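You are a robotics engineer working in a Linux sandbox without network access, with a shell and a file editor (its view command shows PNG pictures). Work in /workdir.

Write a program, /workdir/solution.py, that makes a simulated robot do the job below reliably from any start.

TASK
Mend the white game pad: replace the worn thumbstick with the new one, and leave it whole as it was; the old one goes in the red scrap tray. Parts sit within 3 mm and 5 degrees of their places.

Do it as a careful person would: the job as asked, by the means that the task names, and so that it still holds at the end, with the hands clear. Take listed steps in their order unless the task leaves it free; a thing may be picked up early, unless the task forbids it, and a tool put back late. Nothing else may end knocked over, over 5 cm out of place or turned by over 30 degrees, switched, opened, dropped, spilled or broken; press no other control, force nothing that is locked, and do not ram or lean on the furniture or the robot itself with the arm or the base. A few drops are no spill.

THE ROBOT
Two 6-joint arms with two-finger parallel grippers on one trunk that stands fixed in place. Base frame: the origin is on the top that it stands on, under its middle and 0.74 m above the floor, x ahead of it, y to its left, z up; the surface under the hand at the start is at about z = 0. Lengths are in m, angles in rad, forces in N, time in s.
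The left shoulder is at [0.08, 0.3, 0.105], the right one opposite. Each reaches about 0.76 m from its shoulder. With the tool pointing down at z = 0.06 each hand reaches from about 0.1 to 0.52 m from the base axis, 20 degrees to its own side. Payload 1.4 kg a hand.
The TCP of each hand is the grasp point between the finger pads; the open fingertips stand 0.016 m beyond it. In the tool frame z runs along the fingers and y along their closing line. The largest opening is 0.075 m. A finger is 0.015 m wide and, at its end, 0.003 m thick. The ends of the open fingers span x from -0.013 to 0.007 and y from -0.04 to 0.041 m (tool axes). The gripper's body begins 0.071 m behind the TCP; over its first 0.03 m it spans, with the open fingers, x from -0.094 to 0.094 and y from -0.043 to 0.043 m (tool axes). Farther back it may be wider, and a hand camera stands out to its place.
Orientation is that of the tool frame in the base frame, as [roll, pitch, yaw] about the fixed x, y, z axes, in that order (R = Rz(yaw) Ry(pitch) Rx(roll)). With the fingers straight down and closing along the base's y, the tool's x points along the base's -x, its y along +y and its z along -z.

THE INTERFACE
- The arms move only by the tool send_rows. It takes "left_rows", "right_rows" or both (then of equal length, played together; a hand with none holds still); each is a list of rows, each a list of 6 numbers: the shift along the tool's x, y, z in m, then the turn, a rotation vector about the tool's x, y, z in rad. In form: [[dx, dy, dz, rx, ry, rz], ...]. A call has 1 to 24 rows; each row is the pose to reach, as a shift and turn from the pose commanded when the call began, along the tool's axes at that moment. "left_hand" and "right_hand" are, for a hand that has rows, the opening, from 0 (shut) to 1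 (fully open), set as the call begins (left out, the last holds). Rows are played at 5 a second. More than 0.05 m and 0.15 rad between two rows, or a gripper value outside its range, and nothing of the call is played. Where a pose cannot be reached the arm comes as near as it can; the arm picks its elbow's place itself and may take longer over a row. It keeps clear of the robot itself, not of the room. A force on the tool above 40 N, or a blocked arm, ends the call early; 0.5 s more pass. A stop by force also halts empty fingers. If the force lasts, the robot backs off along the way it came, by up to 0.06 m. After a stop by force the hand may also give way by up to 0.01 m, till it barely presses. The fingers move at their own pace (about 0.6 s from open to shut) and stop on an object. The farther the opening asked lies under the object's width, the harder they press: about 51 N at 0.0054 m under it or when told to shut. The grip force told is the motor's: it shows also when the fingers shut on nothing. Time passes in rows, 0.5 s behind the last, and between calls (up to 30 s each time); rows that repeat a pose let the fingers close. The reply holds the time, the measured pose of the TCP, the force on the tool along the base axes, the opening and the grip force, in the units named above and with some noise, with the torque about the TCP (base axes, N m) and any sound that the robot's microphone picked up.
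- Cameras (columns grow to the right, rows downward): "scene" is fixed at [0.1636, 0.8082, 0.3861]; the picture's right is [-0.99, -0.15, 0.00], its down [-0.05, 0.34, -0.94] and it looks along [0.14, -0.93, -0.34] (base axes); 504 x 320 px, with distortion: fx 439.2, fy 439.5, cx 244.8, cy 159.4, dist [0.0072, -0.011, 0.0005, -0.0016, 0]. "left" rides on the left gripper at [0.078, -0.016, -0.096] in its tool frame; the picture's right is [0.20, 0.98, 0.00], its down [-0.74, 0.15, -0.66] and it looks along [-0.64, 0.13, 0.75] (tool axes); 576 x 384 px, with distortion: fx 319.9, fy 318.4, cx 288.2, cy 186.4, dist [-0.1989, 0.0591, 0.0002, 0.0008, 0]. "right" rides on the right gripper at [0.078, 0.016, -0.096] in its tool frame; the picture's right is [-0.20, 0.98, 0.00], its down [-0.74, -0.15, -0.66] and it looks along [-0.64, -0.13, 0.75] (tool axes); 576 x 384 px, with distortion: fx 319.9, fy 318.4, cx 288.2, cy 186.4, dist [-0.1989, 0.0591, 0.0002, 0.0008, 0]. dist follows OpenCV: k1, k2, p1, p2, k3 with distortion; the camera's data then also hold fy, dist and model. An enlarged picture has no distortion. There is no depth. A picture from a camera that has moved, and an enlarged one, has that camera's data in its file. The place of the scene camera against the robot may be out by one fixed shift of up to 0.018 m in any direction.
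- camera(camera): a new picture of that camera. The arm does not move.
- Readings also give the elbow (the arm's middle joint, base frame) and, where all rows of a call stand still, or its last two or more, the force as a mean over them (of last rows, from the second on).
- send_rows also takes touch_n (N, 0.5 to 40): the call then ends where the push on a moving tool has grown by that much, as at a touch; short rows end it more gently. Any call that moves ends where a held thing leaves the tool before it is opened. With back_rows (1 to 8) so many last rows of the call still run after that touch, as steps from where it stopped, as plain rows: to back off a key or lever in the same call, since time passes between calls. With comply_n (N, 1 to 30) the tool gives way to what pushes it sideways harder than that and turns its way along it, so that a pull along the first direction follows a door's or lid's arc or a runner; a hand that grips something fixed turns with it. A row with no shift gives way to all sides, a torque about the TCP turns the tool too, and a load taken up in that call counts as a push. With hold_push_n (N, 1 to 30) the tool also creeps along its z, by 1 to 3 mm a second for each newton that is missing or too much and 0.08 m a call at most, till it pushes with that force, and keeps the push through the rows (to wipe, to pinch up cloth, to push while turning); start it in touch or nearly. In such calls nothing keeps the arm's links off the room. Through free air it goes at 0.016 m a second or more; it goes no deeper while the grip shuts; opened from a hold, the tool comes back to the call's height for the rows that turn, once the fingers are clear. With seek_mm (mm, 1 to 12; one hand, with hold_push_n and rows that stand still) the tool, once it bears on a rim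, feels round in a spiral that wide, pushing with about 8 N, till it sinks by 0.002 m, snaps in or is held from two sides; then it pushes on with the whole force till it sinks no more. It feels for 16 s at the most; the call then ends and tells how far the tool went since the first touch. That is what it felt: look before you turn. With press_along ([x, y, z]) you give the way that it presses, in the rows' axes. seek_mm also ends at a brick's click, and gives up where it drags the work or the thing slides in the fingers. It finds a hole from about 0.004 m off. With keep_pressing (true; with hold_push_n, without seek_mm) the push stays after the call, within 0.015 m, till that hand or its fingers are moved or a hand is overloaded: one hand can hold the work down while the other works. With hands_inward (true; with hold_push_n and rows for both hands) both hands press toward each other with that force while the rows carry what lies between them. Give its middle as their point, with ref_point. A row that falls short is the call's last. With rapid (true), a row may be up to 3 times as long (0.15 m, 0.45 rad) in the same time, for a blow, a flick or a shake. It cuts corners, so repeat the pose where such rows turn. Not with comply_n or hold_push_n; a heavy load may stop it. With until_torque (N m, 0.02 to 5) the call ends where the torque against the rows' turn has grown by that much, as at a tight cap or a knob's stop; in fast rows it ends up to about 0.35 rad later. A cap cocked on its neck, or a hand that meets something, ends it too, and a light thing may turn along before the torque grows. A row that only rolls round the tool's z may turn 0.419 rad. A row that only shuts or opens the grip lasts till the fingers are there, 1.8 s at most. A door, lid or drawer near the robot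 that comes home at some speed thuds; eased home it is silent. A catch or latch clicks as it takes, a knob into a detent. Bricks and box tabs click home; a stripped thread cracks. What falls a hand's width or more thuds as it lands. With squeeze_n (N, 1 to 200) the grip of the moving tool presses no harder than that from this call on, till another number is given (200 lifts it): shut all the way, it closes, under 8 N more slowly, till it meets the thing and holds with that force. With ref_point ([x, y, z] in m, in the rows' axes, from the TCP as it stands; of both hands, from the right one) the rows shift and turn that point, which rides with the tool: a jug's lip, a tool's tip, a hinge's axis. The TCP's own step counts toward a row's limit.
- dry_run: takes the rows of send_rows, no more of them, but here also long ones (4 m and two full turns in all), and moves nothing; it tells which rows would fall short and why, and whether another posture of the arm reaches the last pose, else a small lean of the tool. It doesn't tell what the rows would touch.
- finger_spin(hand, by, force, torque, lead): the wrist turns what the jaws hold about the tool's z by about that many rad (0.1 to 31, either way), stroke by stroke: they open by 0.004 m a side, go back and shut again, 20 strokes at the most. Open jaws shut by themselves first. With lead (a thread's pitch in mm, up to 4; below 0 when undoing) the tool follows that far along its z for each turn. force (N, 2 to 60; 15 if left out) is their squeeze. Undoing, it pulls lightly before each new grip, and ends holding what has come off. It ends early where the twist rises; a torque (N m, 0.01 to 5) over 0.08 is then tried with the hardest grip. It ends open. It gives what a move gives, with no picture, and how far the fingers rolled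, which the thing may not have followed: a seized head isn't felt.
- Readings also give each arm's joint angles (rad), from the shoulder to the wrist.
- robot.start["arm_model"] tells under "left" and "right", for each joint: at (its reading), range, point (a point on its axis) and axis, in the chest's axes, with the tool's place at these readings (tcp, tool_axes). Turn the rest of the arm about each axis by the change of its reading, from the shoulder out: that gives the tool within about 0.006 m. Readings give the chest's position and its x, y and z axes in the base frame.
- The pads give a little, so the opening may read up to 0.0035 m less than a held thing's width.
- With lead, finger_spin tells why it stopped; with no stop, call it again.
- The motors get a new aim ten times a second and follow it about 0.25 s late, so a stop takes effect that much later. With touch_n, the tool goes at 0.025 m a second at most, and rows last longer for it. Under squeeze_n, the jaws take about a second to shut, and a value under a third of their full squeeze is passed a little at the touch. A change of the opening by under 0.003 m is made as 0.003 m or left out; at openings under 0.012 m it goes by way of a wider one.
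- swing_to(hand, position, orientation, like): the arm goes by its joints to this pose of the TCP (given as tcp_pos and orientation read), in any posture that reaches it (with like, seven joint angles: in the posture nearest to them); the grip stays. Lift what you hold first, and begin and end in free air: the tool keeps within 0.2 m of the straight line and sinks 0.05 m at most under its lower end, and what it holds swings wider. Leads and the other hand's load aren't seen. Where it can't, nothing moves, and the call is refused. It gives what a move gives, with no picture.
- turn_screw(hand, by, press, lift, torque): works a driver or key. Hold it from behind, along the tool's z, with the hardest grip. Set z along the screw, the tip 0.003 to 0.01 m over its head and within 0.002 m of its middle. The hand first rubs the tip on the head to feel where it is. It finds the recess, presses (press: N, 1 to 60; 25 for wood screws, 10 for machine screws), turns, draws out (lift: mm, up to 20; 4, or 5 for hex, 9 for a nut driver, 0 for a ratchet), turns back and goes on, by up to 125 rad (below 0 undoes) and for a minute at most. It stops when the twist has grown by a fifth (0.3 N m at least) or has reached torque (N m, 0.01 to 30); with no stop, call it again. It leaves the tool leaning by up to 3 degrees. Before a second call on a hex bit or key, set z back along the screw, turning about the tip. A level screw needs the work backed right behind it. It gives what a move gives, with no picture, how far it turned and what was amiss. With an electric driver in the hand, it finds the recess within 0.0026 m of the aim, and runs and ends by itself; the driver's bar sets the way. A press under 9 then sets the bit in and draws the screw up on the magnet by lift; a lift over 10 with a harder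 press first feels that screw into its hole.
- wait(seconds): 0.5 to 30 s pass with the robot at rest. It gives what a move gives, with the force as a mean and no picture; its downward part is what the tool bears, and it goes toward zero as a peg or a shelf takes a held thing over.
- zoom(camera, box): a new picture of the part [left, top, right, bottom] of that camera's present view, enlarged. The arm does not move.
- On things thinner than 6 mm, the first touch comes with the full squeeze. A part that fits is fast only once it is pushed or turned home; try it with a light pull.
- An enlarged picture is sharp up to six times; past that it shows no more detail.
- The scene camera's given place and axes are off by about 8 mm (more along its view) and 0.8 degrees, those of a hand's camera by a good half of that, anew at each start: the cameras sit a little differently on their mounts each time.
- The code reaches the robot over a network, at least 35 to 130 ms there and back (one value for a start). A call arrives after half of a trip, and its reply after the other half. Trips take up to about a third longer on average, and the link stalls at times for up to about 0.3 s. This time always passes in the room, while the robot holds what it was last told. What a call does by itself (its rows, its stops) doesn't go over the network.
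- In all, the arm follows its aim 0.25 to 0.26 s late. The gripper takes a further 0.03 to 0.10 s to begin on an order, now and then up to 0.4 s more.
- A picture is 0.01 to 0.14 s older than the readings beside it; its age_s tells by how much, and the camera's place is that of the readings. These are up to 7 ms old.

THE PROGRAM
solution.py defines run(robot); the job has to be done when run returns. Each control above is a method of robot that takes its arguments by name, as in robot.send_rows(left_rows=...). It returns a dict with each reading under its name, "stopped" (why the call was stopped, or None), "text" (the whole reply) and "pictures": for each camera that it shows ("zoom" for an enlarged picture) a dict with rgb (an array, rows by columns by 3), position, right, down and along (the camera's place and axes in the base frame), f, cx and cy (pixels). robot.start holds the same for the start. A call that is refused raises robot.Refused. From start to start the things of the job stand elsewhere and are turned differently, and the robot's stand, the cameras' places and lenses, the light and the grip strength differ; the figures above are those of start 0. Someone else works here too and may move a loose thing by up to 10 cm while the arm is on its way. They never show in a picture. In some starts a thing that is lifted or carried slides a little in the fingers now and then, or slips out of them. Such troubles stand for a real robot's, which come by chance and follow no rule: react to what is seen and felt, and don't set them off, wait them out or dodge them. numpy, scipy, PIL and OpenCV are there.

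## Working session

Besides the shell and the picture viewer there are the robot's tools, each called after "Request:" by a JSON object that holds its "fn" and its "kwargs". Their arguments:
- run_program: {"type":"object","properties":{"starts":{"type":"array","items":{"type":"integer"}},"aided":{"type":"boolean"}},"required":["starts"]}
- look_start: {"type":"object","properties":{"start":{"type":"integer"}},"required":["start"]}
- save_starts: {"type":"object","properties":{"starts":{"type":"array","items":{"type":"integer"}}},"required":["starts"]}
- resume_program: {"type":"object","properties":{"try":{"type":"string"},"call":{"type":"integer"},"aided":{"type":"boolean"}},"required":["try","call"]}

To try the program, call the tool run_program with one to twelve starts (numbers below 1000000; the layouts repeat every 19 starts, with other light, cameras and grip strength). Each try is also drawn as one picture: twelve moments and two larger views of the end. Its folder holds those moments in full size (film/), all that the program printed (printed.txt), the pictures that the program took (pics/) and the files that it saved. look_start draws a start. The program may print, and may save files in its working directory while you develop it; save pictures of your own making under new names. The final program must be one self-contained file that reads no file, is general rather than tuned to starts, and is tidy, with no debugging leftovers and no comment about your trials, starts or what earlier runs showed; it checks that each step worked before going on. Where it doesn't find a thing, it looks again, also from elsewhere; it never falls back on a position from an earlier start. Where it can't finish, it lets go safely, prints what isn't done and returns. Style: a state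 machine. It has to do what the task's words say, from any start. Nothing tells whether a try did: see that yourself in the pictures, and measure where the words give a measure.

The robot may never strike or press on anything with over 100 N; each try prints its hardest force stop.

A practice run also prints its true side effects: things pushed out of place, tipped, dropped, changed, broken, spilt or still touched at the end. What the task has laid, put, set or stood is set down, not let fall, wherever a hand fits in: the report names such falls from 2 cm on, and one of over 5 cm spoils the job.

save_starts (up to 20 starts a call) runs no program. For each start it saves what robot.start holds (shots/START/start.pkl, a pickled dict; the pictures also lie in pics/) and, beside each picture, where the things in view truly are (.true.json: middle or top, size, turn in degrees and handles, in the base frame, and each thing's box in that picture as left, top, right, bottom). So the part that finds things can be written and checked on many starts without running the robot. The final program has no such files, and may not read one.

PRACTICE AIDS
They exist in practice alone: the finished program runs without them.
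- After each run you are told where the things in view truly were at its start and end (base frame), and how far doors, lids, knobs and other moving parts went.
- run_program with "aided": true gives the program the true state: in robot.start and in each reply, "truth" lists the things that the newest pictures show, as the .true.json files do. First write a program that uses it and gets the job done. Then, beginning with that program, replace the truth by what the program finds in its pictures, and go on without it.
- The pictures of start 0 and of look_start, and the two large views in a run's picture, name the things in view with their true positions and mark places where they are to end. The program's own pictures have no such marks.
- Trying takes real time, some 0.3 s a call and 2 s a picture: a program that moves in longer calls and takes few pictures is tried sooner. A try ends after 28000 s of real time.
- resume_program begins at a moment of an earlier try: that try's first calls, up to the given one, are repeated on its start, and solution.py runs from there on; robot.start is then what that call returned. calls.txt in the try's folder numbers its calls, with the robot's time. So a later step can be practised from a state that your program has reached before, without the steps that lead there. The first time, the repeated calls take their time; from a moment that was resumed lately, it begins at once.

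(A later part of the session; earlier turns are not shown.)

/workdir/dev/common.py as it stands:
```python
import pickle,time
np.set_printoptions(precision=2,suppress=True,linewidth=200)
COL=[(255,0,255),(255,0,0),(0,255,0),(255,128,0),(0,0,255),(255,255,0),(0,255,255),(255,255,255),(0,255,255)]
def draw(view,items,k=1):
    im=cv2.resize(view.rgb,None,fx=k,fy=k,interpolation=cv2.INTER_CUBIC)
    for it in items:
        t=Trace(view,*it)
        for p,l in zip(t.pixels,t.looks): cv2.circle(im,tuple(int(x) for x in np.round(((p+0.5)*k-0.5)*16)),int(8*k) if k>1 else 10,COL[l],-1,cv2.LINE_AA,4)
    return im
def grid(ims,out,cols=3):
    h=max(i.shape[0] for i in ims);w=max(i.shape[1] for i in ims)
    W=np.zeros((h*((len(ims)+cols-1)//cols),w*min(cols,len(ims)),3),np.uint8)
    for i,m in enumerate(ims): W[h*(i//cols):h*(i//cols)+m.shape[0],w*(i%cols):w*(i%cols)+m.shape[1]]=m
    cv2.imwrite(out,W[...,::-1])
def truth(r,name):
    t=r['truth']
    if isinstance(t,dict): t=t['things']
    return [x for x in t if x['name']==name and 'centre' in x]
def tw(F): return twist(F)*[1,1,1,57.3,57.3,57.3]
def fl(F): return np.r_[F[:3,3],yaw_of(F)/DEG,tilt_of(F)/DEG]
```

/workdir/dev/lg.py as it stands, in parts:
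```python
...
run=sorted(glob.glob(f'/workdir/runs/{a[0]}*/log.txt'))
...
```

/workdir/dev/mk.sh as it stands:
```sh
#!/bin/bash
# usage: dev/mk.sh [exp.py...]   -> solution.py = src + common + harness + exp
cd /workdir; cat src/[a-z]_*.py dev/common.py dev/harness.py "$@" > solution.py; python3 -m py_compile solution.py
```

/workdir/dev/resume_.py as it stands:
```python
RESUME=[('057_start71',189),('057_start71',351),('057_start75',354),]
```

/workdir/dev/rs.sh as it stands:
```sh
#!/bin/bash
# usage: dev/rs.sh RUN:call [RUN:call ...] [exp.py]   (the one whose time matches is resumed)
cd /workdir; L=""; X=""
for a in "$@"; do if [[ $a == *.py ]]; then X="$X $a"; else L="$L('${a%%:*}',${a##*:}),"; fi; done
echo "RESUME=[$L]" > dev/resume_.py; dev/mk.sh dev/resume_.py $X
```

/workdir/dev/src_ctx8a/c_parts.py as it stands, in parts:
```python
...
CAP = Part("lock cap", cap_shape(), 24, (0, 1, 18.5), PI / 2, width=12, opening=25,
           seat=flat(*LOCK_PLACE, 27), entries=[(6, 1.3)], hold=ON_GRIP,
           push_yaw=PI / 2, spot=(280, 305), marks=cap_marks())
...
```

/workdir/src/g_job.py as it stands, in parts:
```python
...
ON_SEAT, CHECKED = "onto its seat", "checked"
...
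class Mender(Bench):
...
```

```bash
cd /workdir; python3 dev/lg.py 064_start71 -v | sed -n '1,30p' | grep -v "INHAND\|pad 0\|from z" | cut -c1-110
cat > dev/x_stop3.py <<'E'
def main(m,state):
    m.steps=m.steps[:1]+[(CAP,ON_SEAT)]
    Mender.state_finish=lambda s:None
    m.run(state)
E
dev/rs.sh 057_start71:189 057_start75:354 dev/x_stop3.py
```

```text
064_start71
resumed ('057_start71', 189)
[189] LIFT t=345
MEASURE [-0. 0.1 -0.4 -0.3 -0.1 -0.2]
[191] THREAD t=345
land [-1. 0.7 -0.7 0.1 -0.1 0.2] lead [-11. 26. 17. -24. -20. -14.]
land [1.2 0.1 2.5 -0.2 0.2 -0.2] lead [-11. 26. 13. -22. -21. -16.]
land [-0.5 -0.4 0.2 0. -0.1 -0.1] lead [-11. 26. 13. -21. -21. -17.]
land [-0.1 -0.1 0.2 0. -0. -0.] lead [-11. 25. 13. -20. -20. -17.]
MEASURE [-0.4 0.6 12.3 -0.1 1.8 0.1]
land [1.5 1.3 4.1 -0.1 0.9 0.1] lead [-10. 20. 12. -21. -20. -15.]
land [-0.7 0.2 -0.8 0.1 -0.1 0.1] lead [-9. 20. 14. -22. -19. -13.]
MEASURE [-0.3 0.2 14.4 0.1 0.8 -0.1]
creep 3.6 z 50.0 [-0. 0.4 16.5 -0.2 0.4 -0.1]
creep 6.5 z 55.9 [1.1 0.3 22.5 -0.3 -0.7 0.1]
MEASURE [1.2 0.2 23.2 -0.2 -0.9 -0.1]
#213 l thumbstick 0.68 len 62 d [0.8 -0.1 -0.3 -0.2 -1. 0.2]
OFF worn thumbstick [0.8 -0.3 1.1]
#214 l thumbstick 0.77 len 30 d [0. -0.1 -0.3 -0.2 0.8 0.]
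OFF sound thumbstick [0.1 -0.3 0.8]
creep 9.6 z 65.9 [2.6 0.4 32.4 -0.4 -2.6 -0.1]
[215] LIFT t=376
```

Request:
{"fn": "resume_program", "kwargs": {"try": "057_start71", "call": 189}}

```text
start 71: the program ran to its end; ended at 557 s after 123 calls; force stops 0; side effects: none; picture: runs/067_start71/film.png
truly, at the start (base frame, m): game pad body middle [0.341, 0.176, 0.029], turned -110.0 degrees; thumbstick middle [0.337, -0.082, 0.027], turned 136.0 degrees; thumbstick middle [0.346, 0.146, 0.041], turned -110.0 degrees; stick bracket middle [0.359, 0.169, 0.029], turned -110.0 degrees; face plate middle [0.362, 0.168, 0.033], turned -110.0 degrees; direction cross middle [0.388, 0.213, 0.051], turned -110.0 degrees; button disc middle [0.353, 0.117, 0.052], turned -110.0 degrees; worn thumbstick middle [0.364, 0.195, 0.041], turned -110.0 degrees; red scrap tray middle [0.355, -0.19, 0.019], turned -90.0 degrees; beige work mat middle [0.355, 0.065, 0.003], turned -90.0 degrees; black video plug middle [0.399, 0.55, 0.006], turned 180.0 degrees; black video plug middle [0.361, 0.55, 0.006], turned -180.0 degrees; white usb plug middle [0.436, 0.55, 0.006], turned -180.0 degrees; yellow network plug middle [0.324, 0.548, 0.007], turned 180.0 degrees; white usb plug middle [0.474, 0.55, 0.006], turned 180.0 degrees; yellow network plug middle [0.286, 0.548, 0.007], turned -180.0 degrees
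truly, at the end (base frame, m): game pad body middle [0.302, 0.05, 0.029], turned -37.0 degrees; thumbstick middle [0.337, -0.082, 0.027], turned 136.0 degrees; thumbstick middle [0.332, 0.047, 0.041], turned -37.0 degrees; stick bracket middle [0.376, 0.297, 0.01], turned -36.0 degrees; lock cap middle [0.32, 0.074, 0.039], turned 159.0 degrees; face plate middle [0.36, 0.191, 0.019], turned -36.0 degrees; direction cross middle [0.248, 0.185, 0.011], turned -35.0 degrees; button disc middle [0.294, 0.293, 0.011], turned -26.0 degrees; worn thumbstick middle [0.291, 0.078, 0.041], turned -37.0 degrees; red scrap tray top [0.355, -0.19, 0.01], turned -90.0 degrees; beige work mat middle [0.355, 0.065, 0.003], turned -90.0 degrees; red scrap tray middle [0.355, -0.19, 0.019], turned -90.0 degrees; game pad leaflet middle [0.67, 0.003, 0.133], turned -100.0 degrees
Done: stick bracket aside
Trouble in state 'grasp': something is in the way of the fingers at the lock cap
Done: lock cap onto its seat
```

Request:
{"fn": "resume_program", "kwargs": {"try": "057_start75", "call": 354}}

```text
start 75: the program ran to its end; ended at 684 s after 42 calls; force stops 0; side effects: none; picture: runs/068_start75/film.png
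truly, at the start (base frame, m): game pad body middle [0.406, 0.095, 0.029], turned -109.0 degrees; thumbstick middle [0.275, -0.045, 0.027], turned -90.0 degrees; stick bracket middle [0.425, 0.089, 0.029], turned -109.0 degrees; face plate middle [0.428, 0.088, 0.033], turned -109.0 degrees; direction cross middle [0.453, 0.133, 0.051], turned -109.0 degrees; button disc middle [0.42, 0.037, 0.052], turned -109.0 degrees; worn thumbstick middle [0.43, 0.115, 0.041], turned -109.0 degrees; red scrap tray top [0.355, -0.14, 0.01], turned -90.0 degrees; red scrap tray middle [0.355, -0.14, 0.019], turned -90.0 degrees; beige work mat middle [0.355, 0.115, 0.003], turned -90.0 degrees; grey work mat middle [0.34, 0.25, -0.128], turned -90.0 degrees; black video plug middle [0.399, 0.6, 0.006], turned 180.0 degrees; white usb plug middle [0.436, 0.6, 0.006], turned -180.0 degrees; white usb plug middle [0.474, 0.6, 0.006], turned 180.0 degrees; blue usb plug middle [0.511, 0.6, 0.006], turned -180.0 degrees; blue usb plug middle [0.549, 0.6, 0.006], turned 180.0 degrees
truly, at the end (base frame, m): game pad body middle [0.319, 0.06, 0.029], turned -33.0 degrees; thumbstick middle [0.305, 0.087, 0.041], turned -33.0 degrees; thumbstick middle [0.349, 0.059, 0.041], turned -33.0 degrees; stick bracket middle [0.329, 0.077, 0.029], turned -33.0 degrees; lock cap middle [0.335, 0.086, 0.038], turned -31.0 degrees; face plate middle [0.368, 0.192, 0.019], turned -33.0 degrees; worn thumbstick middle [0.354, -0.137, 0.031], turned 2.0 degrees; red scrap tray top [0.356, -0.139, 0.01], turned -90.0 degrees; beige work mat middle [0.356, 0.116, 0.003], turned -90.0 degrees; red scrap tray middle [0.356, -0.139, 0.019], turned -90.0 degrees; grey work mat middle [0.34, 0.25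, -0.128], turned -90.0 degrees; game pad leaflet middle [0.692, 0.032, 0.133], turned -91.0 degrees; small power supply middle [0.255, -0.065, -0.246], turned -90.0 degrees; blue work mat middle [0.34, 0.25, -0.259], turned -90.0 degrees; processor chip middle [0.225, -0.135, -0.253], turned -90.0 degrees
Done: new thumbstick checked
Done: lock cap onto its seat
```

```bash
cd /workdir; dev/mk.sh
```

```text
(no output)
```

Request:
{"fn": "run_program", "kwargs": {"starts": [78,79,80,81,82,83,84,85,86,87,88,89]}}

```text
start 78: the program ran to its end; ended at 708 s after 351 calls; force stops 0; side effects: none; picture: runs/069_start78/film.png
truly, at the start (base frame, m): game pad body middle [0.354, 0.169, 0.029], turned -81.0 degrees; thumbstick middle [0.225, -0.095, 0.027], turned -90.0 degrees; thumbstick middle [0.373, 0.146, 0.041], turned -81.0 degrees; stick bracket middle [0.374, 0.172, 0.029], turned -81.0 degrees; face plate middle [0.376, 0.172, 0.033], turned -81.0 degrees; direction cross middle [0.377, 0.224, 0.051], turned -81.0 degrees; button disc middle [0.393, 0.123, 0.052], turned -81.0 degrees; worn thumbstick middle [0.365, 0.197, 0.041], turned -81.0 degrees; red scrap tray middle [0.305, -0.19, 0.019], turned -90.0 degrees; beige work mat middle [0.305, 0.065, 0.003], turned -90.0 degrees; white usb plug middle [0.386, 0.55, 0.006], turned -180.0 degrees; white usb plug middle [0.424, 0.55, 0.006], turned 180.0 degrees; black video plug middle [0.349, 0.55, 0.006], turned 180.0 degrees; blue usb plug middle [0.461, 0.55, 0.006], turned -180.0 degrees; blue usb plug middle [0.499, 0.55, 0.006], turned 180.0 degrees; game pad leaflet middle [0.619, -0.033, 0.133], turned -83.0 degrees
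truly, at the end (base frame, m): game pad body middle [0.315, 0.053, 0.029], turned -33.0 degrees; thumbstick middle [0.301, 0.08, 0.041], turned -34.0 degrees; thumbstick middle [0.345, 0.052, 0.041], turned -33.0 degrees; stick bracket middle [0.383, 0.297, 0.01], turned -33.0 degrees; lock cap middle [0.275, 0.305, 0.011], turned -33.0 degrees; face plate middle [0.367, 0.194, 0.019], turned -32.0 degrees; direction cross middle [0.255, 0.187, 0.011], turned -33.0 degrees; button disc middle [0.325, 0.284, 0.011], turned -33.0 degrees; worn thumbstick middle [0.304, -0.192, 0.031], turned 0.0 degrees; red scrap tray top [0.305, -0.19, 0.01], turned -90.0 degrees; red scrap tray middle [0.305, -0.19, 0.019], turned -90.0 degrees; black video plug middle [0.349, 0.55, 0.006], turned 180.0 degrees; white usb plug middle [0.386, 0.55, 0.006], turned -180.0 degrees; white usb plug middle [0.424, 0.55, 0.006], turned 180.0 degrees; blue usb plug middle [0.461, 0.55, 0.006], turned -180.0 degrees; beige work mat middle [0.305, 0.065, 0.003], turned -90.0 degrees
Done: new thumbstick aside
Done: game pad to the work place
Done: direction cross aside
Done: button disc aside
Done: face plate aside
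Done: lock cap aside
Done: stick bracket aside
Done: sound thumbstick checked
Done: worn thumbstick into the tray
Done: new thumbstick onto its seat
Done: sound thumbstick checked
Trouble in state 'carry': the left arm was stopped: stopped in row 6 (left hand): the held thing left the tool; the commanded pose is now the measured one
Trouble in state 'unload': there is no room to set the stick bracket down
Trouble in state 'unload': there is no room to set the stick bracket down
Trouble in state 'unload': there is no room to set the stick bracket down
Trouble in state 'unload': there is no room to set the stick bracket down
Trouble in state 'unload': there is no room to set the stick bracket down
Not done: stick bracket aside
Not done: sound thumbstick checked
Not done: new thumbstick checked
Not done: stick bracket onto its seat
Not done: sound thumbstick checked
Not done: new thumbstick checked
Not done: lock cap onto its seat
Not done: face plate onto its seat
Not done: direction cross onto its seat
Not done: button disc onto its seat
Not done: game pad back to its place

start 79: the program ran to its end; ended at 970 s after 587 calls; force stops 0; side effects: none; picture: runs/069_start79/film.png
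truly, at the start (base frame, m): game pad body middle [0.301, 0.108, 0.029], turned -103.0 degrees; thumbstick middle [0.275, -0.145, 0.027], turned -90.0 degrees; thumbstick middle [0.311, 0.079, 0.041], turned -103.0 degrees; face plate middle [0.323, 0.103, 0.033], turned -103.0 degrees; direction cross middle [0.343, 0.15, 0.051], turned -103.0 degrees; worn thumbstick middle [0.322, 0.13, 0.041], turned -103.0 degrees; red scrap tray top [0.355, -0.24, 0.01], turned -90.0 degrees; red scrap tray middle [0.355, -0.24, 0.019], turned -90.0 degrees; black video plug middle [0.399, 0.5, 0.006], turned 180.0 degrees; black video plug middle [0.361, 0.5, 0.006], turned -180.0 degrees; white usb plug middle [0.436, 0.5, 0.006], turned -180.0 degrees; yellow network plug middle [0.324, 0.498, 0.007], turned 180.0 degrees; white usb plug middle [0.474, 0.5, 0.006], turned 180.0 degrees; yellow network plug middle [0.286, 0.498, 0.007], turned -180.0 degrees; blue usb plug middle [0.511, 0.5, 0.006], turned -180.0 degrees; green audio plug middle [0.249, 0.498, 0.006], turned 180.0 degrees
truly, at the end (base frame, m): game pad body middle [0.296, 0.104, 0.029], turned -103.0 degrees; thumbstick middle [0.317, 0.125, 0.041], turned -103.0 degrees; thumbstick middle [0.305, 0.075, 0.041], turned -103.0 degrees; stick bracket middle [0.315, 0.099, 0.029], turned -102.0 degrees; face plate middle [0.318, 0.099, 0.033], turned -103.0 degrees; direction cross middle [0.338, 0.146, 0.051], turned -103.0 degrees; button disc middle [0.315, 0.047, 0.052], turned -103.0 degrees; worn thumbstick middle [0.352, -0.241, 0.031], turned 1.0 degrees; red scrap tray top [0.355, -0.24, 0.01], turned -90.0 degrees; red scrap tray middle [0.355, -0.24, 0.019], turned -90.0 degrees; yellow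 network plug middle [0.324, 0.498, 0.007], turned 180.0 degrees; black video plug middle [0.361, 0.5, 0.006], turned -180.0 degrees; yellow network plug middle [0.286, 0.498, 0.007], turned -180.0 degrees; black video plug middle [0.399, 0.5, 0.006], turned 180.0 degrees; green audio plug middle [0.249, 0.498, 0.006], turned 180.0 degrees; white usb plug middle [0.436, 0.5, 0.006], turned -180.0 degrees
Done: new thumbstick aside
Done: game pad to the work place
Done: direction cross aside
Done: button disc aside
Trouble in state 'lift': the face plate has not come clear of the pad
Done: face plate aside
Done: lock cap aside
Done: stick bracket aside
Done: sound thumbstick checked
Done: worn thumbstick into the tray
Done: new thumbstick onto its seat
Done: sound thumbstick checked
Trouble in state 'carry': the left arm was stopped: stopped in row 6 (left hand): the held thing left the tool; the commanded pose is now the measured one
Done: stick bracket aside
Done: sound thumbstick checked
Done: new thumbstick checked
Done: stick bracket onto its seat
Done: sound thumbstick checked
Done: new thumbstick checked
Done: lock cap onto its seat
Done: face plate onto its seat
Done: direction cross onto its seat
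Done: button disc onto its seat
Done: game pad back to its place
The game pad is mended.

start 80: the program ran to its end; ended at 1509 s after 566 calls; force stops 0; side effects: none; picture: runs/069_start80/film.png
truly, at the start (base frame, m): game pad body middle [0.404, 0.133, 0.029], turned -43.0 degrees; thumbstick middle [0.275, -0.145, 0.027], turned -90.0 degrees; thumbstick middle [0.433, 0.127, 0.041], turned -43.0 degrees; stick bracket middle [0.417, 0.148, 0.029], turned -43.0 degrees; face plate middle [0.419, 0.15, 0.033], turned -43.0 degrees; direction cross middle [0.387, 0.191, 0.051], turned -43.0 degrees; button disc middle [0.463, 0.122, 0.052], turned -43.0 degrees; worn thumbstick middle [0.395, 0.162, 0.041], turned -43.0 degrees; red scrap tray top [0.355, -0.24, 0.01], turned -90.0 degrees; red scrap tray middle [0.355, -0.24, 0.019], turned -90.0 degrees; black video plug middle [0.399, 0.5, 0.006], turned 180.0 degrees; black video plug middle [0.361, 0.5, 0.006], turned -180.0 degrees; white usb plug middle [0.436, 0.5, 0.006], turned -180.0 degrees; yellow network plug middle [0.324, 0.498, 0.007], turned 180.0 degrees; white usb plug middle [0.474, 0.5, 0.006], turned 180.0 degrees; blue usb plug middle [0.511, 0.5, 0.006], turned -180.0 degrees
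truly, at the end (base frame, m): game pad body middle [0.322, 0.062, 0.029], turned -36.0 degrees; thumbstick middle [0.311, 0.09, 0.041], turned -36.0 degrees; thumbstick middle [0.353, 0.059, 0.041], turned -37.0 degrees; stick bracket middle [0.335, 0.078, 0.029], turned -36.0 degrees; face plate middle [0.336, 0.08, 0.033], turned -37.0 degrees; direction cross middle [0.361, 0.2, 0.011], turned -37.0 degrees; button disc middle [0.283, 0.249, 0.011], turned -35.0 degrees; worn thumbstick middle [0.351, -0.237, 0.031], turned -93.0 degrees; red scrap tray top [0.355, -0.24, 0.01], turned -90.0 degrees; red scrap tray middle [0.355, -0.24, 0.019], turned -90.0 degrees; yellow network plug middle [0.324, 0.498, 0.007], turned 180.0 degrees; black video plug middle [0.361, 0.5, 0.006], turned -180.0 degrees; black video plug middle [0.399, 0.5, 0.006], turned 180.0 degrees; yellow network plug middle [0.286, 0.498, 0.007], turned -180.0 degrees; white usb plug middle [0.436, 0.5, 0.006], turned -180.0 degrees; green audio plug middle [0.249, 0.498, 0.006], turned 180.0 degrees
Done: new thumbstick aside
Done: game pad to the work place
Done: direction cross aside
Done: button disc aside
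Done: face plate aside
Done: lock cap aside
Done: stick bracket aside
Done: sound thumbstick checked
Done: worn thumbstick into the tray
Done: new thumbstick onto its seat
Done: sound thumbstick checked
Done: stick bracket onto its seat
Done: sound thumbstick checked
Done: new thumbstick checked
Done: lock cap onto its seat
Done: face plate onto its seat
Trouble in state 'grasp': the direction cross is not where it was
Trouble in state 'plan_pinch': the fingers cannot get at the direction cross
Trouble in state 'plan_pinch': the fingers cannot get at the direction cross
Trouble in state 'plan_pinch': the fingers cannot get at the direction cross
Trouble in state 'plan_pinch': the fingers cannot get at the direction cross
Trouble in state 'plan_pinch': the fingers cannot get at the direction cross
Not done: direction cross onto its seat
Not done: button disc onto its seat
Not done: game pad back to its place

start 81: the program ran to its end; ended at 946 s after 593 calls; force stops 0; side effects: none; picture: runs/069_start81/film.png
truly, at the start (base frame, m): game pad body middle [0.387, 0.072, 0.029], turned -92.0 degrees; thumbstick middle [0.275, -0.045, 0.027], turned -90.0 degrees; thumbstick middle [0.402, 0.046, 0.041], turned -92.0 degrees; stick bracket middle [0.407, 0.072, 0.029], turned -92.0 degrees; face plate middle [0.41, 0.072, 0.033], turned -92.0 degrees; direction cross middle [0.42, 0.122, 0.051], turned -92.0 degrees; button disc middle [0.417, 0.02, 0.052], turned -92.0 degrees; worn thumbstick middle [0.403, 0.098, 0.041], turned -92.0 degrees; red scrap tray top [0.355, -0.14, 0.01], turned -90.0 degrees; red scrap tray middle [0.355, -0.14, 0.019], turned -90.0 degrees; beige work mat middle [0.355, 0.115, 0.003], turned -90.0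 degrees; game pad leaflet middle [0.683, 0.144, 0.133], turned -87.0 degrees; black video plug middle [0.399, 0.6, 0.006], turned 180.0 degrees; white usb plug middle [0.436, 0.6, 0.006], turned -180.0 degrees; black video plug middle [0.361, 0.6, 0.006], turned -180.0 degrees; yellow network plug middle [0.324, 0.598, 0.007], turned 180.0 degrees
truly, at the end (base frame, m): game pad body middle [0.384, 0.074, 0.029], turned -92.0 degrees; thumbstick middle [0.4, 0.099, 0.041], turned -92.0 degrees; thumbstick middle [0.399, 0.047, 0.041], turned -92.0 degrees; stick bracket middle [0.404, 0.072, 0.029], turned -91.0 degrees; face plate middle [0.407, 0.073, 0.033], turned -92.0 degrees; direction cross middle [0.417, 0.124, 0.051], turned -91.0 degrees; button disc middle [0.414, 0.022, 0.052], turned -93.0 degrees; worn thumbstick middle [0.354, -0.141, 0.031], turned 0.0 degrees; red scrap tray top [0.356, -0.139, 0.01], turned -90.0 degrees; red scrap tray middle [0.356, -0.139, 0.019], turned -90.0 degrees; beige work mat middle [0.356, 0.116, 0.003], turned -90.0 degrees; green audio plug middle [0.249, 0.598, 0.006], turned 180.0 degrees; white usb plug middle [0.436, 0.6, 0.006], turned -180.0 degrees; green audio plug middle [0.211, 0.598, 0.006], turned -180.0 degrees; white usb plug middle [0.474, 0.6, 0.006], turned 180.0 degrees; blue usb plug middle [0.511, 0.6, 0.006], turned -180.0 degrees
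Done: new thumbstick aside
Done: game pad to the work place
Done: direction cross aside
Done: button disc aside
Done: face plate aside
Done: lock cap aside
Done: stick bracket aside
Done: sound thumbstick checked
Done: worn thumbstick into the tray
Done: new thumbstick onto its seat
Done: sound thumbstick checked
Done: stick bracket onto its seat
Done: sound thumbstick checked
Done: new thumbstick checked
Done: lock cap onto its seat
Done: face plate onto its seat
Done: direction cross onto its seat
Done: button disc onto its seat
Done: game pad back to its place
The game pad is mended.

start 82: the program ran to its end; ended at 878 s after 552 calls; force stops 0; side effects: none; picture: runs/069_start82/film.png
truly, at the start (base frame, m): game pad body middle [0.256, 0.154, 0.029], turned -94.0 degrees; thumbstick middle [0.225, -0.095, 0.027], turned -90.0 degrees; thumbstick middle [0.27, 0.127, 0.041], turned -94.0 degrees; stick bracket middle [0.276, 0.152, 0.029], turned -94.0 degrees; face plate middle [0.279, 0.152, 0.033], turned -94.0 degrees; direction cross middle [0.291, 0.203, 0.051], turned -94.0 degrees; button disc middle [0.285, 0.101, 0.052], turned -94.0 degrees; worn thumbstick middle [0.274, 0.179, 0.041], turned -94.0 degrees; red scrap tray middle [0.305, -0.19, 0.019], turned -90.0 degrees; game pad leaflet middle [0.592, 0.118, 0.133], turned -93.0 degrees; beige work mat middle [0.305, 0.065, 0.003], turned -90.0 degrees; white usb plug middle [0.386, 0.55, 0.006], turned -180.0 degrees; white usb plug middle [0.424, 0.55, 0.006], turned 180.0 degrees; blue usb plug middle [0.461, 0.55, 0.006], turned -180.0 degrees; blue usb plug middle [0.499, 0.55, 0.006], turned 180.0 degrees; white usb lead middle [0.405, 0.671, 0.003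]
truly, at the end (base frame, m): game pad body middle [0.253, 0.154, 0.029], turned -94.0 degrees; thumbstick middle [0.27, 0.179, 0.041], turned -94.0 degrees; thumbstick middle [0.267, 0.127, 0.041], turned -94.0 degrees; stick bracket middle [0.273, 0.153, 0.029], turned -94.0 degrees; face plate middle [0.275, 0.152, 0.033], turned -94.0 degrees; direction cross middle [0.288, 0.203, 0.051], turned -93.0 degrees; button disc middle [0.281, 0.101, 0.052], turned -94.0 degrees; worn thumbstick middle [0.306, -0.19, 0.031], turned 2.0 degrees; red scrap tray top [0.306, -0.189, 0.01], turned -90.0 degrees; red scrap tray middle [0.306, -0.189, 0.019], turned -90.0 degrees; white usb plug middle [0.386, 0.55, 0.006], turned -180.0 degrees; white usb plug middle [0.424, 0.55, 0.006], turned 180.0 degrees; blue usb plug middle [0.461, 0.55, 0.006], turned -180.0 degrees; beige work mat middle [0.306, 0.066, 0.003], turned -90.0 degrees; blue usb plug middle [0.499, 0.55, 0.006], turned 180.0 degrees; game pad leaflet middle [0.592, 0.118, 0.133], turned -93.0 degrees
Done: new thumbstick aside
Done: game pad to the work place
Done: direction cross aside
Done: button disc aside
Done: face plate aside
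Done: lock cap aside
Done: stick bracket aside
Done: sound thumbstick checked
Done: worn thumbstick into the tray
Done: new thumbstick onto its seat
Done: sound thumbstick checked
Done: stick bracket onto its seat
Done: sound thumbstick checked
Done: new thumbstick checked
Done: lock cap onto its seat
Done: face plate onto its seat
Done: direction cross onto its seat
Done: button disc onto its seat
Done: game pad back to its place
The game pad is mended.

start 83: the program ran to its end; ended at 958 s after 612 calls; force stops 0; side effects: none; picture: runs/069_start83/film.png
truly, at the start (base frame, m): game pad body middle [0.312, 0.186, 0.029], turned -42.0 degrees; thumbstick middle [0.225, -0.095, 0.027], turned -90.0 degrees; thumbstick middle [0.342, 0.18, 0.041], turned -42.0 degrees; face plate middle [0.327, 0.203, 0.033], turned -42.0 degrees; direction cross middle [0.295, 0.243, 0.051], turned -42.0 degrees; button disc middle [0.371, 0.175, 0.052], turned -42.0 degrees; worn thumbstick middle [0.303, 0.215, 0.041], turned -42.0 degrees; red scrap tray top [0.305, -0.19, 0.01], turned -90.0 degrees; red scrap tray middle [0.305, -0.19, 0.019], turned -90.0 degrees; beige work mat middle [0.305, 0.065, 0.003], turned -90.0 degrees; white usb plug middle [0.386, 0.55, 0.006], turned -180.0 degrees; white usb plug middle [0.424, 0.55, 0.006], turned 180.0 degrees; black video plug middle [0.349, 0.55, 0.006], turned 180.0 degrees; blue usb plug middle [0.461, 0.55, 0.006], turned -180.0 degrees; black video plug middle [0.311, 0.55, 0.006], turned -180.0 degrees; blue usb plug middle [0.499, 0.55, 0.006], turned 180.0 degrees
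truly, at the end (base frame, m): game pad body middle [0.305, 0.188, 0.029], turned -42.0 degrees; thumbstick middle [0.297, 0.217, 0.041], turned -132.0 degrees; thumbstick middle [0.335, 0.183, 0.041], turned -42.0 degrees; stick bracket middle [0.319, 0.203, 0.029], turned -42.0 degrees; face plate middle [0.32, 0.205, 0.033], turned -42.0 degrees; direction cross middle [0.289, 0.246, 0.051], turned -41.0 degrees; button disc middle [0.364, 0.178, 0.052], turned -42.0 degrees; worn thumbstick middle [0.304, -0.191, 0.031], turned -91.0 degrees; red scrap tray top [0.306, -0.189, 0.01], turned -90.0 degrees; red scrap tray middle [0.306, -0.189, 0.019], turned -90.0 degrees; black video plug middle [0.311, 0.55, 0.006], turned -180.0 degrees; black video plug middle [0.349, 0.55, 0.006], turned 180.0 degrees; white usb plug middle [0.386, 0.55, 0.006], turned -180.0 degrees; white usb plug middle [0.424, 0.55, 0.006], turned 180.0 degrees; blue usb plug middle [0.461, 0.55, 0.006], turned -180.0 degrees; beige work mat middle [0.306, 0.066, 0.003], turned -90.0 degrees
Done: new thumbstick aside
Done: game pad to the work place
Done: direction cross aside
Done: button disc aside
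Done: face plate aside
Done: lock cap aside
Done: stick bracket aside
Done: sound thumbstick checked
Done: worn thumbstick into the tray
Done: new thumbstick onto its seat
Done: sound thumbstick checked
Done: stick bracket onto its seat
Done: sound thumbstick checked
Done: new thumbstick checked
Trouble in state 'carry': the lock cap is not in the fingers as it should be
Done: lock cap onto its seat
Done: face plate onto its seat
Done: direction cross onto its seat
Done: button disc onto its seat
Done: game pad back to its place
The game pad is mended.

start 84: the program ran to its end; ended at 895 s after 561 calls; force stops 0; side effects: none; picture: runs/069_start84/film.png
truly, at the start (base frame, m): game pad body middle [0.313, 0.152, 0.029], turned -109.0 degrees; thumbstick middle [0.275, -0.145, 0.027], turned -90.0 degrees; thumbstick middle [0.32, 0.123, 0.041], turned -109.0 degrees; face plate middle [0.335, 0.145, 0.033], turned -109.0 degrees; direction cross middle [0.36, 0.19, 0.051], turned -109.0 degrees; button disc middle [0.327, 0.094, 0.052], turned -109.0 degrees; worn thumbstick middle [0.336, 0.172, 0.041], turned -109.0 degrees; red scrap tray top [0.355, -0.24, 0.01], turned -90.0 degrees; red scrap tray middle [0.355, -0.24, 0.019], turned -90.0 degrees; black video plug middle [0.399, 0.5, 0.006], turned 180.0 degrees; black video plug middle [0.361, 0.5, 0.006], turned -180.0 degrees; white usb plug middle [0.436, 0.5, 0.006], turned -180.0 degrees; yellow network plug middle [0.324, 0.498, 0.007], turned 180.0 degrees; white usb plug middle [0.474, 0.5, 0.006], turned 180.0 degrees; blue usb plug middle [0.511, 0.5, 0.006], turned -180.0 degrees; blue usb plug middle [0.549, 0.5, 0.006], turned 180.0 degrees
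truly, at the end (base frame, m): game pad body middle [0.305, 0.15, 0.029], turned -109.0 degrees; thumbstick middle [0.329, 0.169, 0.041], turned -109.0 degrees; thumbstick middle [0.311, 0.12, 0.041], turned -109.0 degrees; stick bracket middle [0.324, 0.143, 0.029], turned -109.0 degrees; face plate middle [0.326, 0.143, 0.033], turned -110.0 degrees; direction cross middle [0.352, 0.188, 0.051], turned -109.0 degrees; button disc middle [0.318, 0.092, 0.052], turned -109.0 degrees; worn thumbstick middle [0.356, -0.241, 0.031], turned -1.0 degrees; red scrap tray top [0.355, -0.24, 0.01], turned -90.0 degrees; red scrap tray middle [0.355, -0.24, 0.019], turned -90.0 degrees; yellow network plug middle [0.324, 0.498, 0.007], turned 180.0 degrees; black video plug middle [0.361, 0.5, 0.006], turned -180.0 degrees; yellow network plug middle [0.286, 0.498, 0.007], turned -180.0 degrees; black video plug middle [0.399, 0.5, 0.006], turned 180.0 degrees; green audio plug middle [0.249, 0.498, 0.006], turned 180.0 degrees; white usb plug middle [0.436, 0.5, 0.006], turned -180.0 degrees
Done: new thumbstick aside
Done: game pad to the work place
Done: direction cross aside
Done: button disc aside
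Done: face plate aside
Done: lock cap aside
Done: stick bracket aside
Done: sound thumbstick checked
Done: worn thumbstick into the tray
Done: new thumbstick onto its seat
Done: sound thumbstick checked
Done: stick bracket onto its seat
Done: sound thumbstick checked
Done: new thumbstick checked
Done: lock cap onto its seat
Done: face plate onto its seat
Done: direction cross onto its seat
Done: button disc onto its seat
Done: game pad back to its place
The game pad is mended.

start 85: the program ran to its end; ended at 984 s after 575 calls; force stops 0; side effects: none; picture: runs/069_start85/film.png
truly, at the start (base frame, m): game pad body middle [0.405, 0.182, 0.029], turned -75.0 degrees; thumbstick middle [0.275, -0.045, 0.027], turned -90.0 degrees; thumbstick middle [0.427, 0.161, 0.041], turned -75.0 degrees; stick bracket middle [0.425, 0.187, 0.029], turned -75.0 degrees; face plate middle [0.427, 0.188, 0.033], turned -75.0 degrees; direction cross middle [0.423, 0.239, 0.051], turned -75.0 degrees; button disc middle [0.449, 0.141, 0.052], turned -75.0 degrees; worn thumbstick middle [0.414, 0.211, 0.041], turned -75.0 degrees; red scrap tray top [0.355, -0.14, 0.01], turned -90.0 degrees; red scrap tray middle [0.355, -0.14, 0.019], turned -90.0 degrees; beige work mat middle [0.355, 0.115, 0.003], turned -90.0 degrees; black video plug middle [0.399, 0.6, 0.006], turned 180.0 degrees; black video plug middle [0.361, 0.6, 0.006], turned -180.0 degrees; white usb plug middle [0.436, 0.6, 0.006], turned -180.0 degrees; yellow network plug middle [0.324, 0.598, 0.007], turned 180.0 degrees; white usb plug middle [0.474, 0.6, 0.006], turned 180.0 degrees
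truly, at the end (base frame, m): game pad body middle [0.396, 0.181, 0.029], turned -75.0 degrees; thumbstick middle [0.404, 0.21, 0.041], turned 15.0 degrees; thumbstick middle [0.418, 0.159, 0.041], turned -75.0 degrees; stick bracket middle [0.415, 0.186, 0.029], turned -76.0 degrees; face plate middle [0.417, 0.187, 0.033], turned -75.0 degrees; direction cross middle [0.413, 0.238, 0.051], turned -75.0 degrees; button disc middle [0.439, 0.14, 0.052], turned -75.0 degrees; worn thumbstick middle [0.339, -0.139, 0.031], turned -1.0 degrees; red scrap tray top [0.355, -0.14, 0.01], turned -90.0 degrees; red scrap tray middle [0.355, -0.14, 0.019], turned -90.0 degrees; beige work mat middle [0.355, 0.115, 0.003], turned -90.0 degrees; yellow network plug middle [0.324, 0.598, 0.007], turned 180.0 degrees; yellow network plug middle [0.286, 0.598, 0.007], turned -180.0 degrees; black video plug middle [0.361, 0.6, 0.006], turned -180.0 degrees; black video plug middle [0.399, 0.6, 0.006], turned 180.0 degrees; white usb plug middle [0.436, 0.6, 0.006], turned -180.0 degrees
Done: new thumbstick aside
Done: game pad to the work place
Done: direction cross aside
Trouble in state 'lift': the game pad is not where it was
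Done: button disc aside
Done: face plate aside
Done: lock cap aside
Done: stick bracket aside
Done: sound thumbstick checked
Done: worn thumbstick into the tray
Done: new thumbstick onto its seat
Done: sound thumbstick checked
Done: stick bracket onto its seat
Done: sound thumbstick checked
Done: new thumbstick checked
Done: lock cap onto its seat
Done: face plate onto its seat
Done: direction cross onto its seat
Done: button disc onto its seat
Done: game pad back to its place
The game pad is mended.

start 86: the program ran to its end; ended at 885 s after 533 calls; force stops 0; side effects: none; picture: runs/069_start86/film.png
truly, at the start (base frame, m): game pad body middle [0.342, 0.184, 0.029], turned -136.0 degrees; thumbstick middle [0.275, -0.095, 0.027], turned -90.0 degrees; thumbstick middle [0.335, 0.155, 0.041], turned -136.0 degrees; stick bracket middle [0.356, 0.17, 0.029], turned -136.0 degrees; face plate middle [0.358, 0.168, 0.033], turned -136.0 degrees; direction cross middle [0.401, 0.197, 0.051], turned -136.0 degrees; button disc middle [0.328, 0.126, 0.052], turned -136.0 degrees; worn thumbstick middle [0.372, 0.191, 0.041], turned -136.0 degrees; red scrap tray top [0.355, -0.19, 0.01], turned -90.0 degrees; red scrap tray middle [0.355, -0.19, 0.019], turned -90.0 degrees; beige work mat middle [0.355, 0.065, 0.003], turned -90.0 degrees; black video plug middle [0.399, 0.55, 0.006], turned 180.0 degrees; white usb plug middle [0.436, 0.55, 0.006], turned -180.0 degrees; black video plug middle [0.361, 0.55, 0.006], turned -180.0 degrees; yellow network plug middle [0.324, 0.548, 0.007], turned 180.0 degrees; white usb plug middle [0.474, 0.55, 0.006], turned 180.0 degrees
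truly, at the end (base frame, m): game pad body middle [0.338, 0.181, 0.029], turned -135.0 degrees; thumbstick middle [0.367, 0.188, 0.041], turned 135.0 degrees; thumbstick middle [0.33, 0.152, 0.041], turned -135.0 degrees; stick bracket middle [0.352, 0.167, 0.029], turned -136.0 degrees; face plate middle [0.354, 0.165, 0.033], turned -136.0 degrees; direction cross middle [0.396, 0.195, 0.051], turned -135.0 degrees; button disc middle [0.324, 0.123, 0.052], turned -136.0 degrees; worn thumbstick middle [0.354, -0.192, 0.031], turned 0.0 degrees; red scrap tray top [0.355, -0.19, 0.01], turned -90.0 degrees; red scrap tray middle [0.355, -0.19, 0.019], turned -90.0 degrees; yellow network plug middle [0.324, 0.548, 0.007], turned 180.0 degrees; black video plug middle [0.361, 0.55, 0.006], turned -180.0 degrees; yellow network plug middle [0.286, 0.548, 0.007], turned -180.0 degrees; black video plug middle [0.399, 0.55, 0.006], turned 180.0 degrees; green audio plug middle [0.249, 0.548, 0.006], turned 180.0 degrees; white usb plug middle [0.436, 0.55, 0.006], turned -180.0 degrees
Done: new thumbstick aside
Done: game pad to the work place
Done: direction cross aside
Done: button disc aside
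Done: face plate aside
Done: lock cap aside
Done: stick bracket aside
Done: sound thumbstick checked
Done: worn thumbstick into the tray
Done: new thumbstick onto its seat
Done: sound thumbstick checked
Done: stick bracket onto its seat
Done: sound thumbstick checked
Done: new thumbstick checked
Done: lock cap onto its seat
Done: face plate onto its seat
Done: direction cross onto its seat
Done: button disc onto its seat
Done: game pad back to its place
The game pad is mended.

start 87: the program ran to its end; ended at 1022 s after 594 calls; force stops 0; side effects: none; picture: runs/069_start87/film.png
truly, at the start (base frame, m): game pad body middle [0.426, 0.082, 0.029], turned -94.0 degrees; thumbstick middle [0.334, -0.024, 0.027], turned -94.0 degrees; thumbstick middle [0.439, 0.054, 0.041], turned -94.0 degrees; stick bracket middle [0.446, 0.08, 0.029], turned -94.0 degrees; face plate middle [0.448, 0.08, 0.033], turned -94.0 degrees; direction cross middle [0.461, 0.13, 0.051], turned -94.0 degrees; button disc middle [0.453, 0.028, 0.052], turned -94.0 degrees; worn thumbstick middle [0.443, 0.106, 0.041], turned -94.0 degrees; red scrap tray top [0.355, -0.14, 0.01], turned -90.0 degrees; red scrap tray middle [0.355, -0.14, 0.019], turned -90.0 degrees; beige work mat middle [0.355, 0.115, 0.003], turned -90.0 degrees; black video plug middle [0.399, 0.6, 0.006], turned 180.0 degrees; white usb plug middle [0.436, 0.6, 0.006], turned -180.0 degrees; game pad leaflet middle [0.665, 0.093, 0.133], turned -79.0 degrees; white usb plug middle [0.474, 0.6, 0.006], turned 180.0 degrees; blue usb plug middle [0.511, 0.6, 0.006], turned -180.0 degrees
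truly, at the end (base frame, m): game pad body middle [0.428, 0.072, 0.029], turned -95.0 degrees; thumbstick middle [0.446, 0.097, 0.041], turned -95.0 degrees; thumbstick middle [0.441, 0.045, 0.041], turned -95.0 degrees; stick bracket middle [0.448, 0.071, 0.029], turned -95.0 degrees; face plate middle [0.45, 0.071, 0.033], turned -95.0 degrees; direction cross middle [0.464, 0.121, 0.051], turned -95.0 degrees; button disc middle [0.455, 0.019, 0.052], turned -96.0 degrees; worn thumbstick middle [0.355, -0.142, 0.031], turned 0.0 degrees; red scrap tray top [0.355, -0.14, 0.01], turned -90.0 degrees; red scrap tray middle [0.355, -0.14, 0.019], turned -90.0 degrees; beige work mat middle [0.355, 0.115, 0.003], turned -90.0 degrees; black video plug middle [0.399, 0.6, 0.006], turned 180.0 degrees; white usb plug middle [0.436, 0.6, 0.006], turned -180.0 degrees; white usb plug middle [0.474, 0.6, 0.006], turned 180.0 degrees; blue usb plug middle [0.511, 0.6, 0.006], turned -180.0 degrees; blue usb plug middle [0.549, 0.6, 0.006], turned 180.0 degrees
Done: new thumbstick aside
Done: game pad to the work place
Done: direction cross aside
Done: button disc aside
Done: face plate aside
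Done: lock cap aside
Done: stick bracket aside
Done: sound thumbstick checked
Done: worn thumbstick into the tray
Done: new thumbstick onto its seat
Done: sound thumbstick checked
Done: stick bracket onto its seat
Done: sound thumbstick checked
Done: new thumbstick checked
Done: lock cap onto its seat
Done: face plate onto its seat
Done: direction cross onto its seat
Done: button disc onto its seat
Done: game pad back to its place
The game pad is mended.

start 88: the program ran to its end; ended at 1473 s after 720 calls; force stops 0; side effects: none; picture: runs/069_start88/film.png
truly, at the start (base frame, m): game pad body middle [0.369, 0.054, 0.029], turned -74.0 degrees; thumbstick middle [0.225, -0.045, 0.027], turned -90.0 degrees; thumbstick middle [0.391, 0.034, 0.041], turned -74.0 degrees; face plate middle [0.39, 0.06, 0.033], turned -74.0 degrees; direction cross middle [0.385, 0.112, 0.051], turned -74.0 degrees; button disc middle [0.413, 0.014, 0.052], turned -74.0 degrees; worn thumbstick middle [0.377, 0.084, 0.041], turned -74.0 degrees; red scrap tray top [0.305, -0.14, 0.01], turned -90.0 degrees; red scrap tray middle [0.305, -0.14, 0.019], turned -90.0 degrees; beige work mat middle [0.305, 0.115, 0.003], turned -90.0 degrees; blue usb plug middle [0.461, 0.6, 0.006], turned -180.0 degrees; blue usb plug middle [0.499, 0.6, 0.006], turned 180.0 degrees; yellow network plug middle [0.274, 0.598, 0.007], turned 180.0 degrees; game pad leaflet middle [0.631, 0.018, 0.133], turned -77.0 degrees; yellow network plug middle [0.236, 0.598, 0.007], turned -180.0 degrees; green audio plug middle [0.199, 0.598, 0.006], turned 180.0 degrees
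truly, at the end (base frame, m): game pad body middle [0.367, 0.046, 0.029], turned -73.0 degrees; thumbstick middle [0.375, 0.075, 0.041], turned -73.0 degrees; thumbstick middle [0.39, 0.025, 0.041], turned -74.0 degrees; stick bracket middle [0.386, 0.051, 0.029], turned -73.0 degrees; face plate middle [0.389, 0.053, 0.033], turned -73.0 degrees; direction cross middle [0.383, 0.104, 0.051], turned -74.0 degrees; button disc middle [0.412, 0.006, 0.052], turned 16.0 degrees; worn thumbstick middle [0.307, -0.141, 0.031], turned -4.0 degrees; red scrap tray top [0.305, -0.14, 0.01], turned -90.0 degrees; red scrap tray middle [0.305, -0.14, 0.019], turned -90.0 degrees; beige work mat middle [0.305, 0.115, 0.003], turned -90.0 degrees; white usb plug middle [0.424, 0.6, 0.006], turned 180.0 degrees; blue usb plug middle [0.461, 0.6, 0.006], turned -180.0 degrees; blue usb plug middle [0.499, 0.6, 0.006], turned 180.0 degrees; green audio plug middle [0.161, 0.598, 0.006], turned -180.0 degrees; game pad leaflet middle [0.631, 0.018, 0.133], turned -77.0 degrees
Done: new thumbstick aside
Done: game pad to the work place
Done: direction cross aside
Done: button disc aside
Done: face plate aside
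Done: lock cap aside
Done: stick bracket aside
Done: sound thumbstick checked
Done: worn thumbstick into the tray
Done: new thumbstick onto its seat
Done: sound thumbstick checked
Done: stick bracket onto its seat
Done: sound thumbstick checked
Done: new thumbstick checked
Done: lock cap onto its seat
Trouble in state 'carry': the game pad is nowhere to be seen
Trouble in state 'carry': the face plate is not in the fingers as it should be
Done: game pad to the work place
Done: face plate onto its seat
Done: direction cross onto its seat
Done: button disc onto its seat
Done: game pad back to its place
The game pad is mended.

start 89: the program ran to its end; ended at 887 s after 565 calls; force stops 0; side effects: none; picture: runs/069_start89/film.png
truly, at the start (base frame, m): game pad body middle [0.356, 0.183, 0.029], turned -93.0 degrees; thumbstick middle [0.225, -0.095, 0.027], turned -90.0 degrees; thumbstick middle [0.37, 0.156, 0.041], turned -93.0 degrees; stick bracket middle [0.376, 0.182, 0.029], turned -93.0 degrees; face plate middle [0.378, 0.182, 0.033], turned -93.0 degrees; direction cross middle [0.39, 0.232, 0.051], turned -93.0 degrees; button disc middle [0.385, 0.13, 0.052], turned -93.0 degrees; worn thumbstick middle [0.373, 0.208, 0.041], turned -93.0 degrees; red scrap tray middle [0.305, -0.19, 0.019], turned -90.0 degrees; game pad leaflet middle [0.615, 0.127, 0.133], turned -97.0 degrees; beige work mat middle [0.305, 0.065, 0.003], turned -90.0 degrees; white usb plug middle [0.386, 0.55, 0.006], turned -180.0 degrees; white usb plug middle [0.424, 0.55, 0.006], turned 180.0 degrees; blue usb plug middle [0.461, 0.55, 0.006], turned -180.0 degrees; blue usb plug middle [0.499, 0.55, 0.006], turned 180.0 degrees; white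 usb lead middle [0.405, 0.671, 0.003]
truly, at the end (base frame, m): game pad body middle [0.347, 0.182, 0.029], turned -93.0 degrees; thumbstick middle [0.364, 0.207, 0.041], turned 177.0 degrees; thumbstick middle [0.361, 0.155, 0.041], turned -93.0 degrees; stick bracket middle [0.367, 0.181, 0.029], turned -92.0 degrees; face plate middle [0.369, 0.181, 0.033], turned -93.0 degrees; direction cross middle [0.381, 0.231, 0.051], turned -92.0 degrees; button disc middle [0.376, 0.129, 0.052], turned -93.0 degrees; worn thumbstick middle [0.308, -0.191, 0.031], turned 0.0 degrees; red scrap tray top [0.305, -0.19, 0.01], turned -90.0 degrees; red scrap tray middle [0.305, -0.19, 0.019], turned -90.0 degrees; white usb plug middle [0.386, 0.55, 0.006], turned -180.0 degrees; white usb plug middle [0.424, 0.55, 0.006], turned 180.0 degrees; blue usb plug middle [0.461, 0.55, 0.006], turned -180.0 degrees; beige work mat middle [0.305, 0.065, 0.003], turned -90.0 degrees; blue usb plug middle [0.499, 0.55, 0.006], turned 180.0 degrees; game pad leaflet middle [0.615, 0.127, 0.133], turned -97.0 degrees
Done: new thumbstick aside
Done: game pad to the work place
Done: direction cross aside
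Done: button disc aside
Done: face plate aside
Done: lock cap aside
Done: stick bracket aside
Done: sound thumbstick checked
Done: worn thumbstick into the tray
Done: new thumbstick onto its seat
Done: sound thumbstick checked
Done: stick bracket onto its seat
Done: sound thumbstick checked
Done: new thumbstick checked
Done: lock cap onto its seat
Done: face plate onto its seat
Done: direction cross onto its seat
Done: button disc onto its seat
Done: game pad back to its place
The game pad is mended.
```

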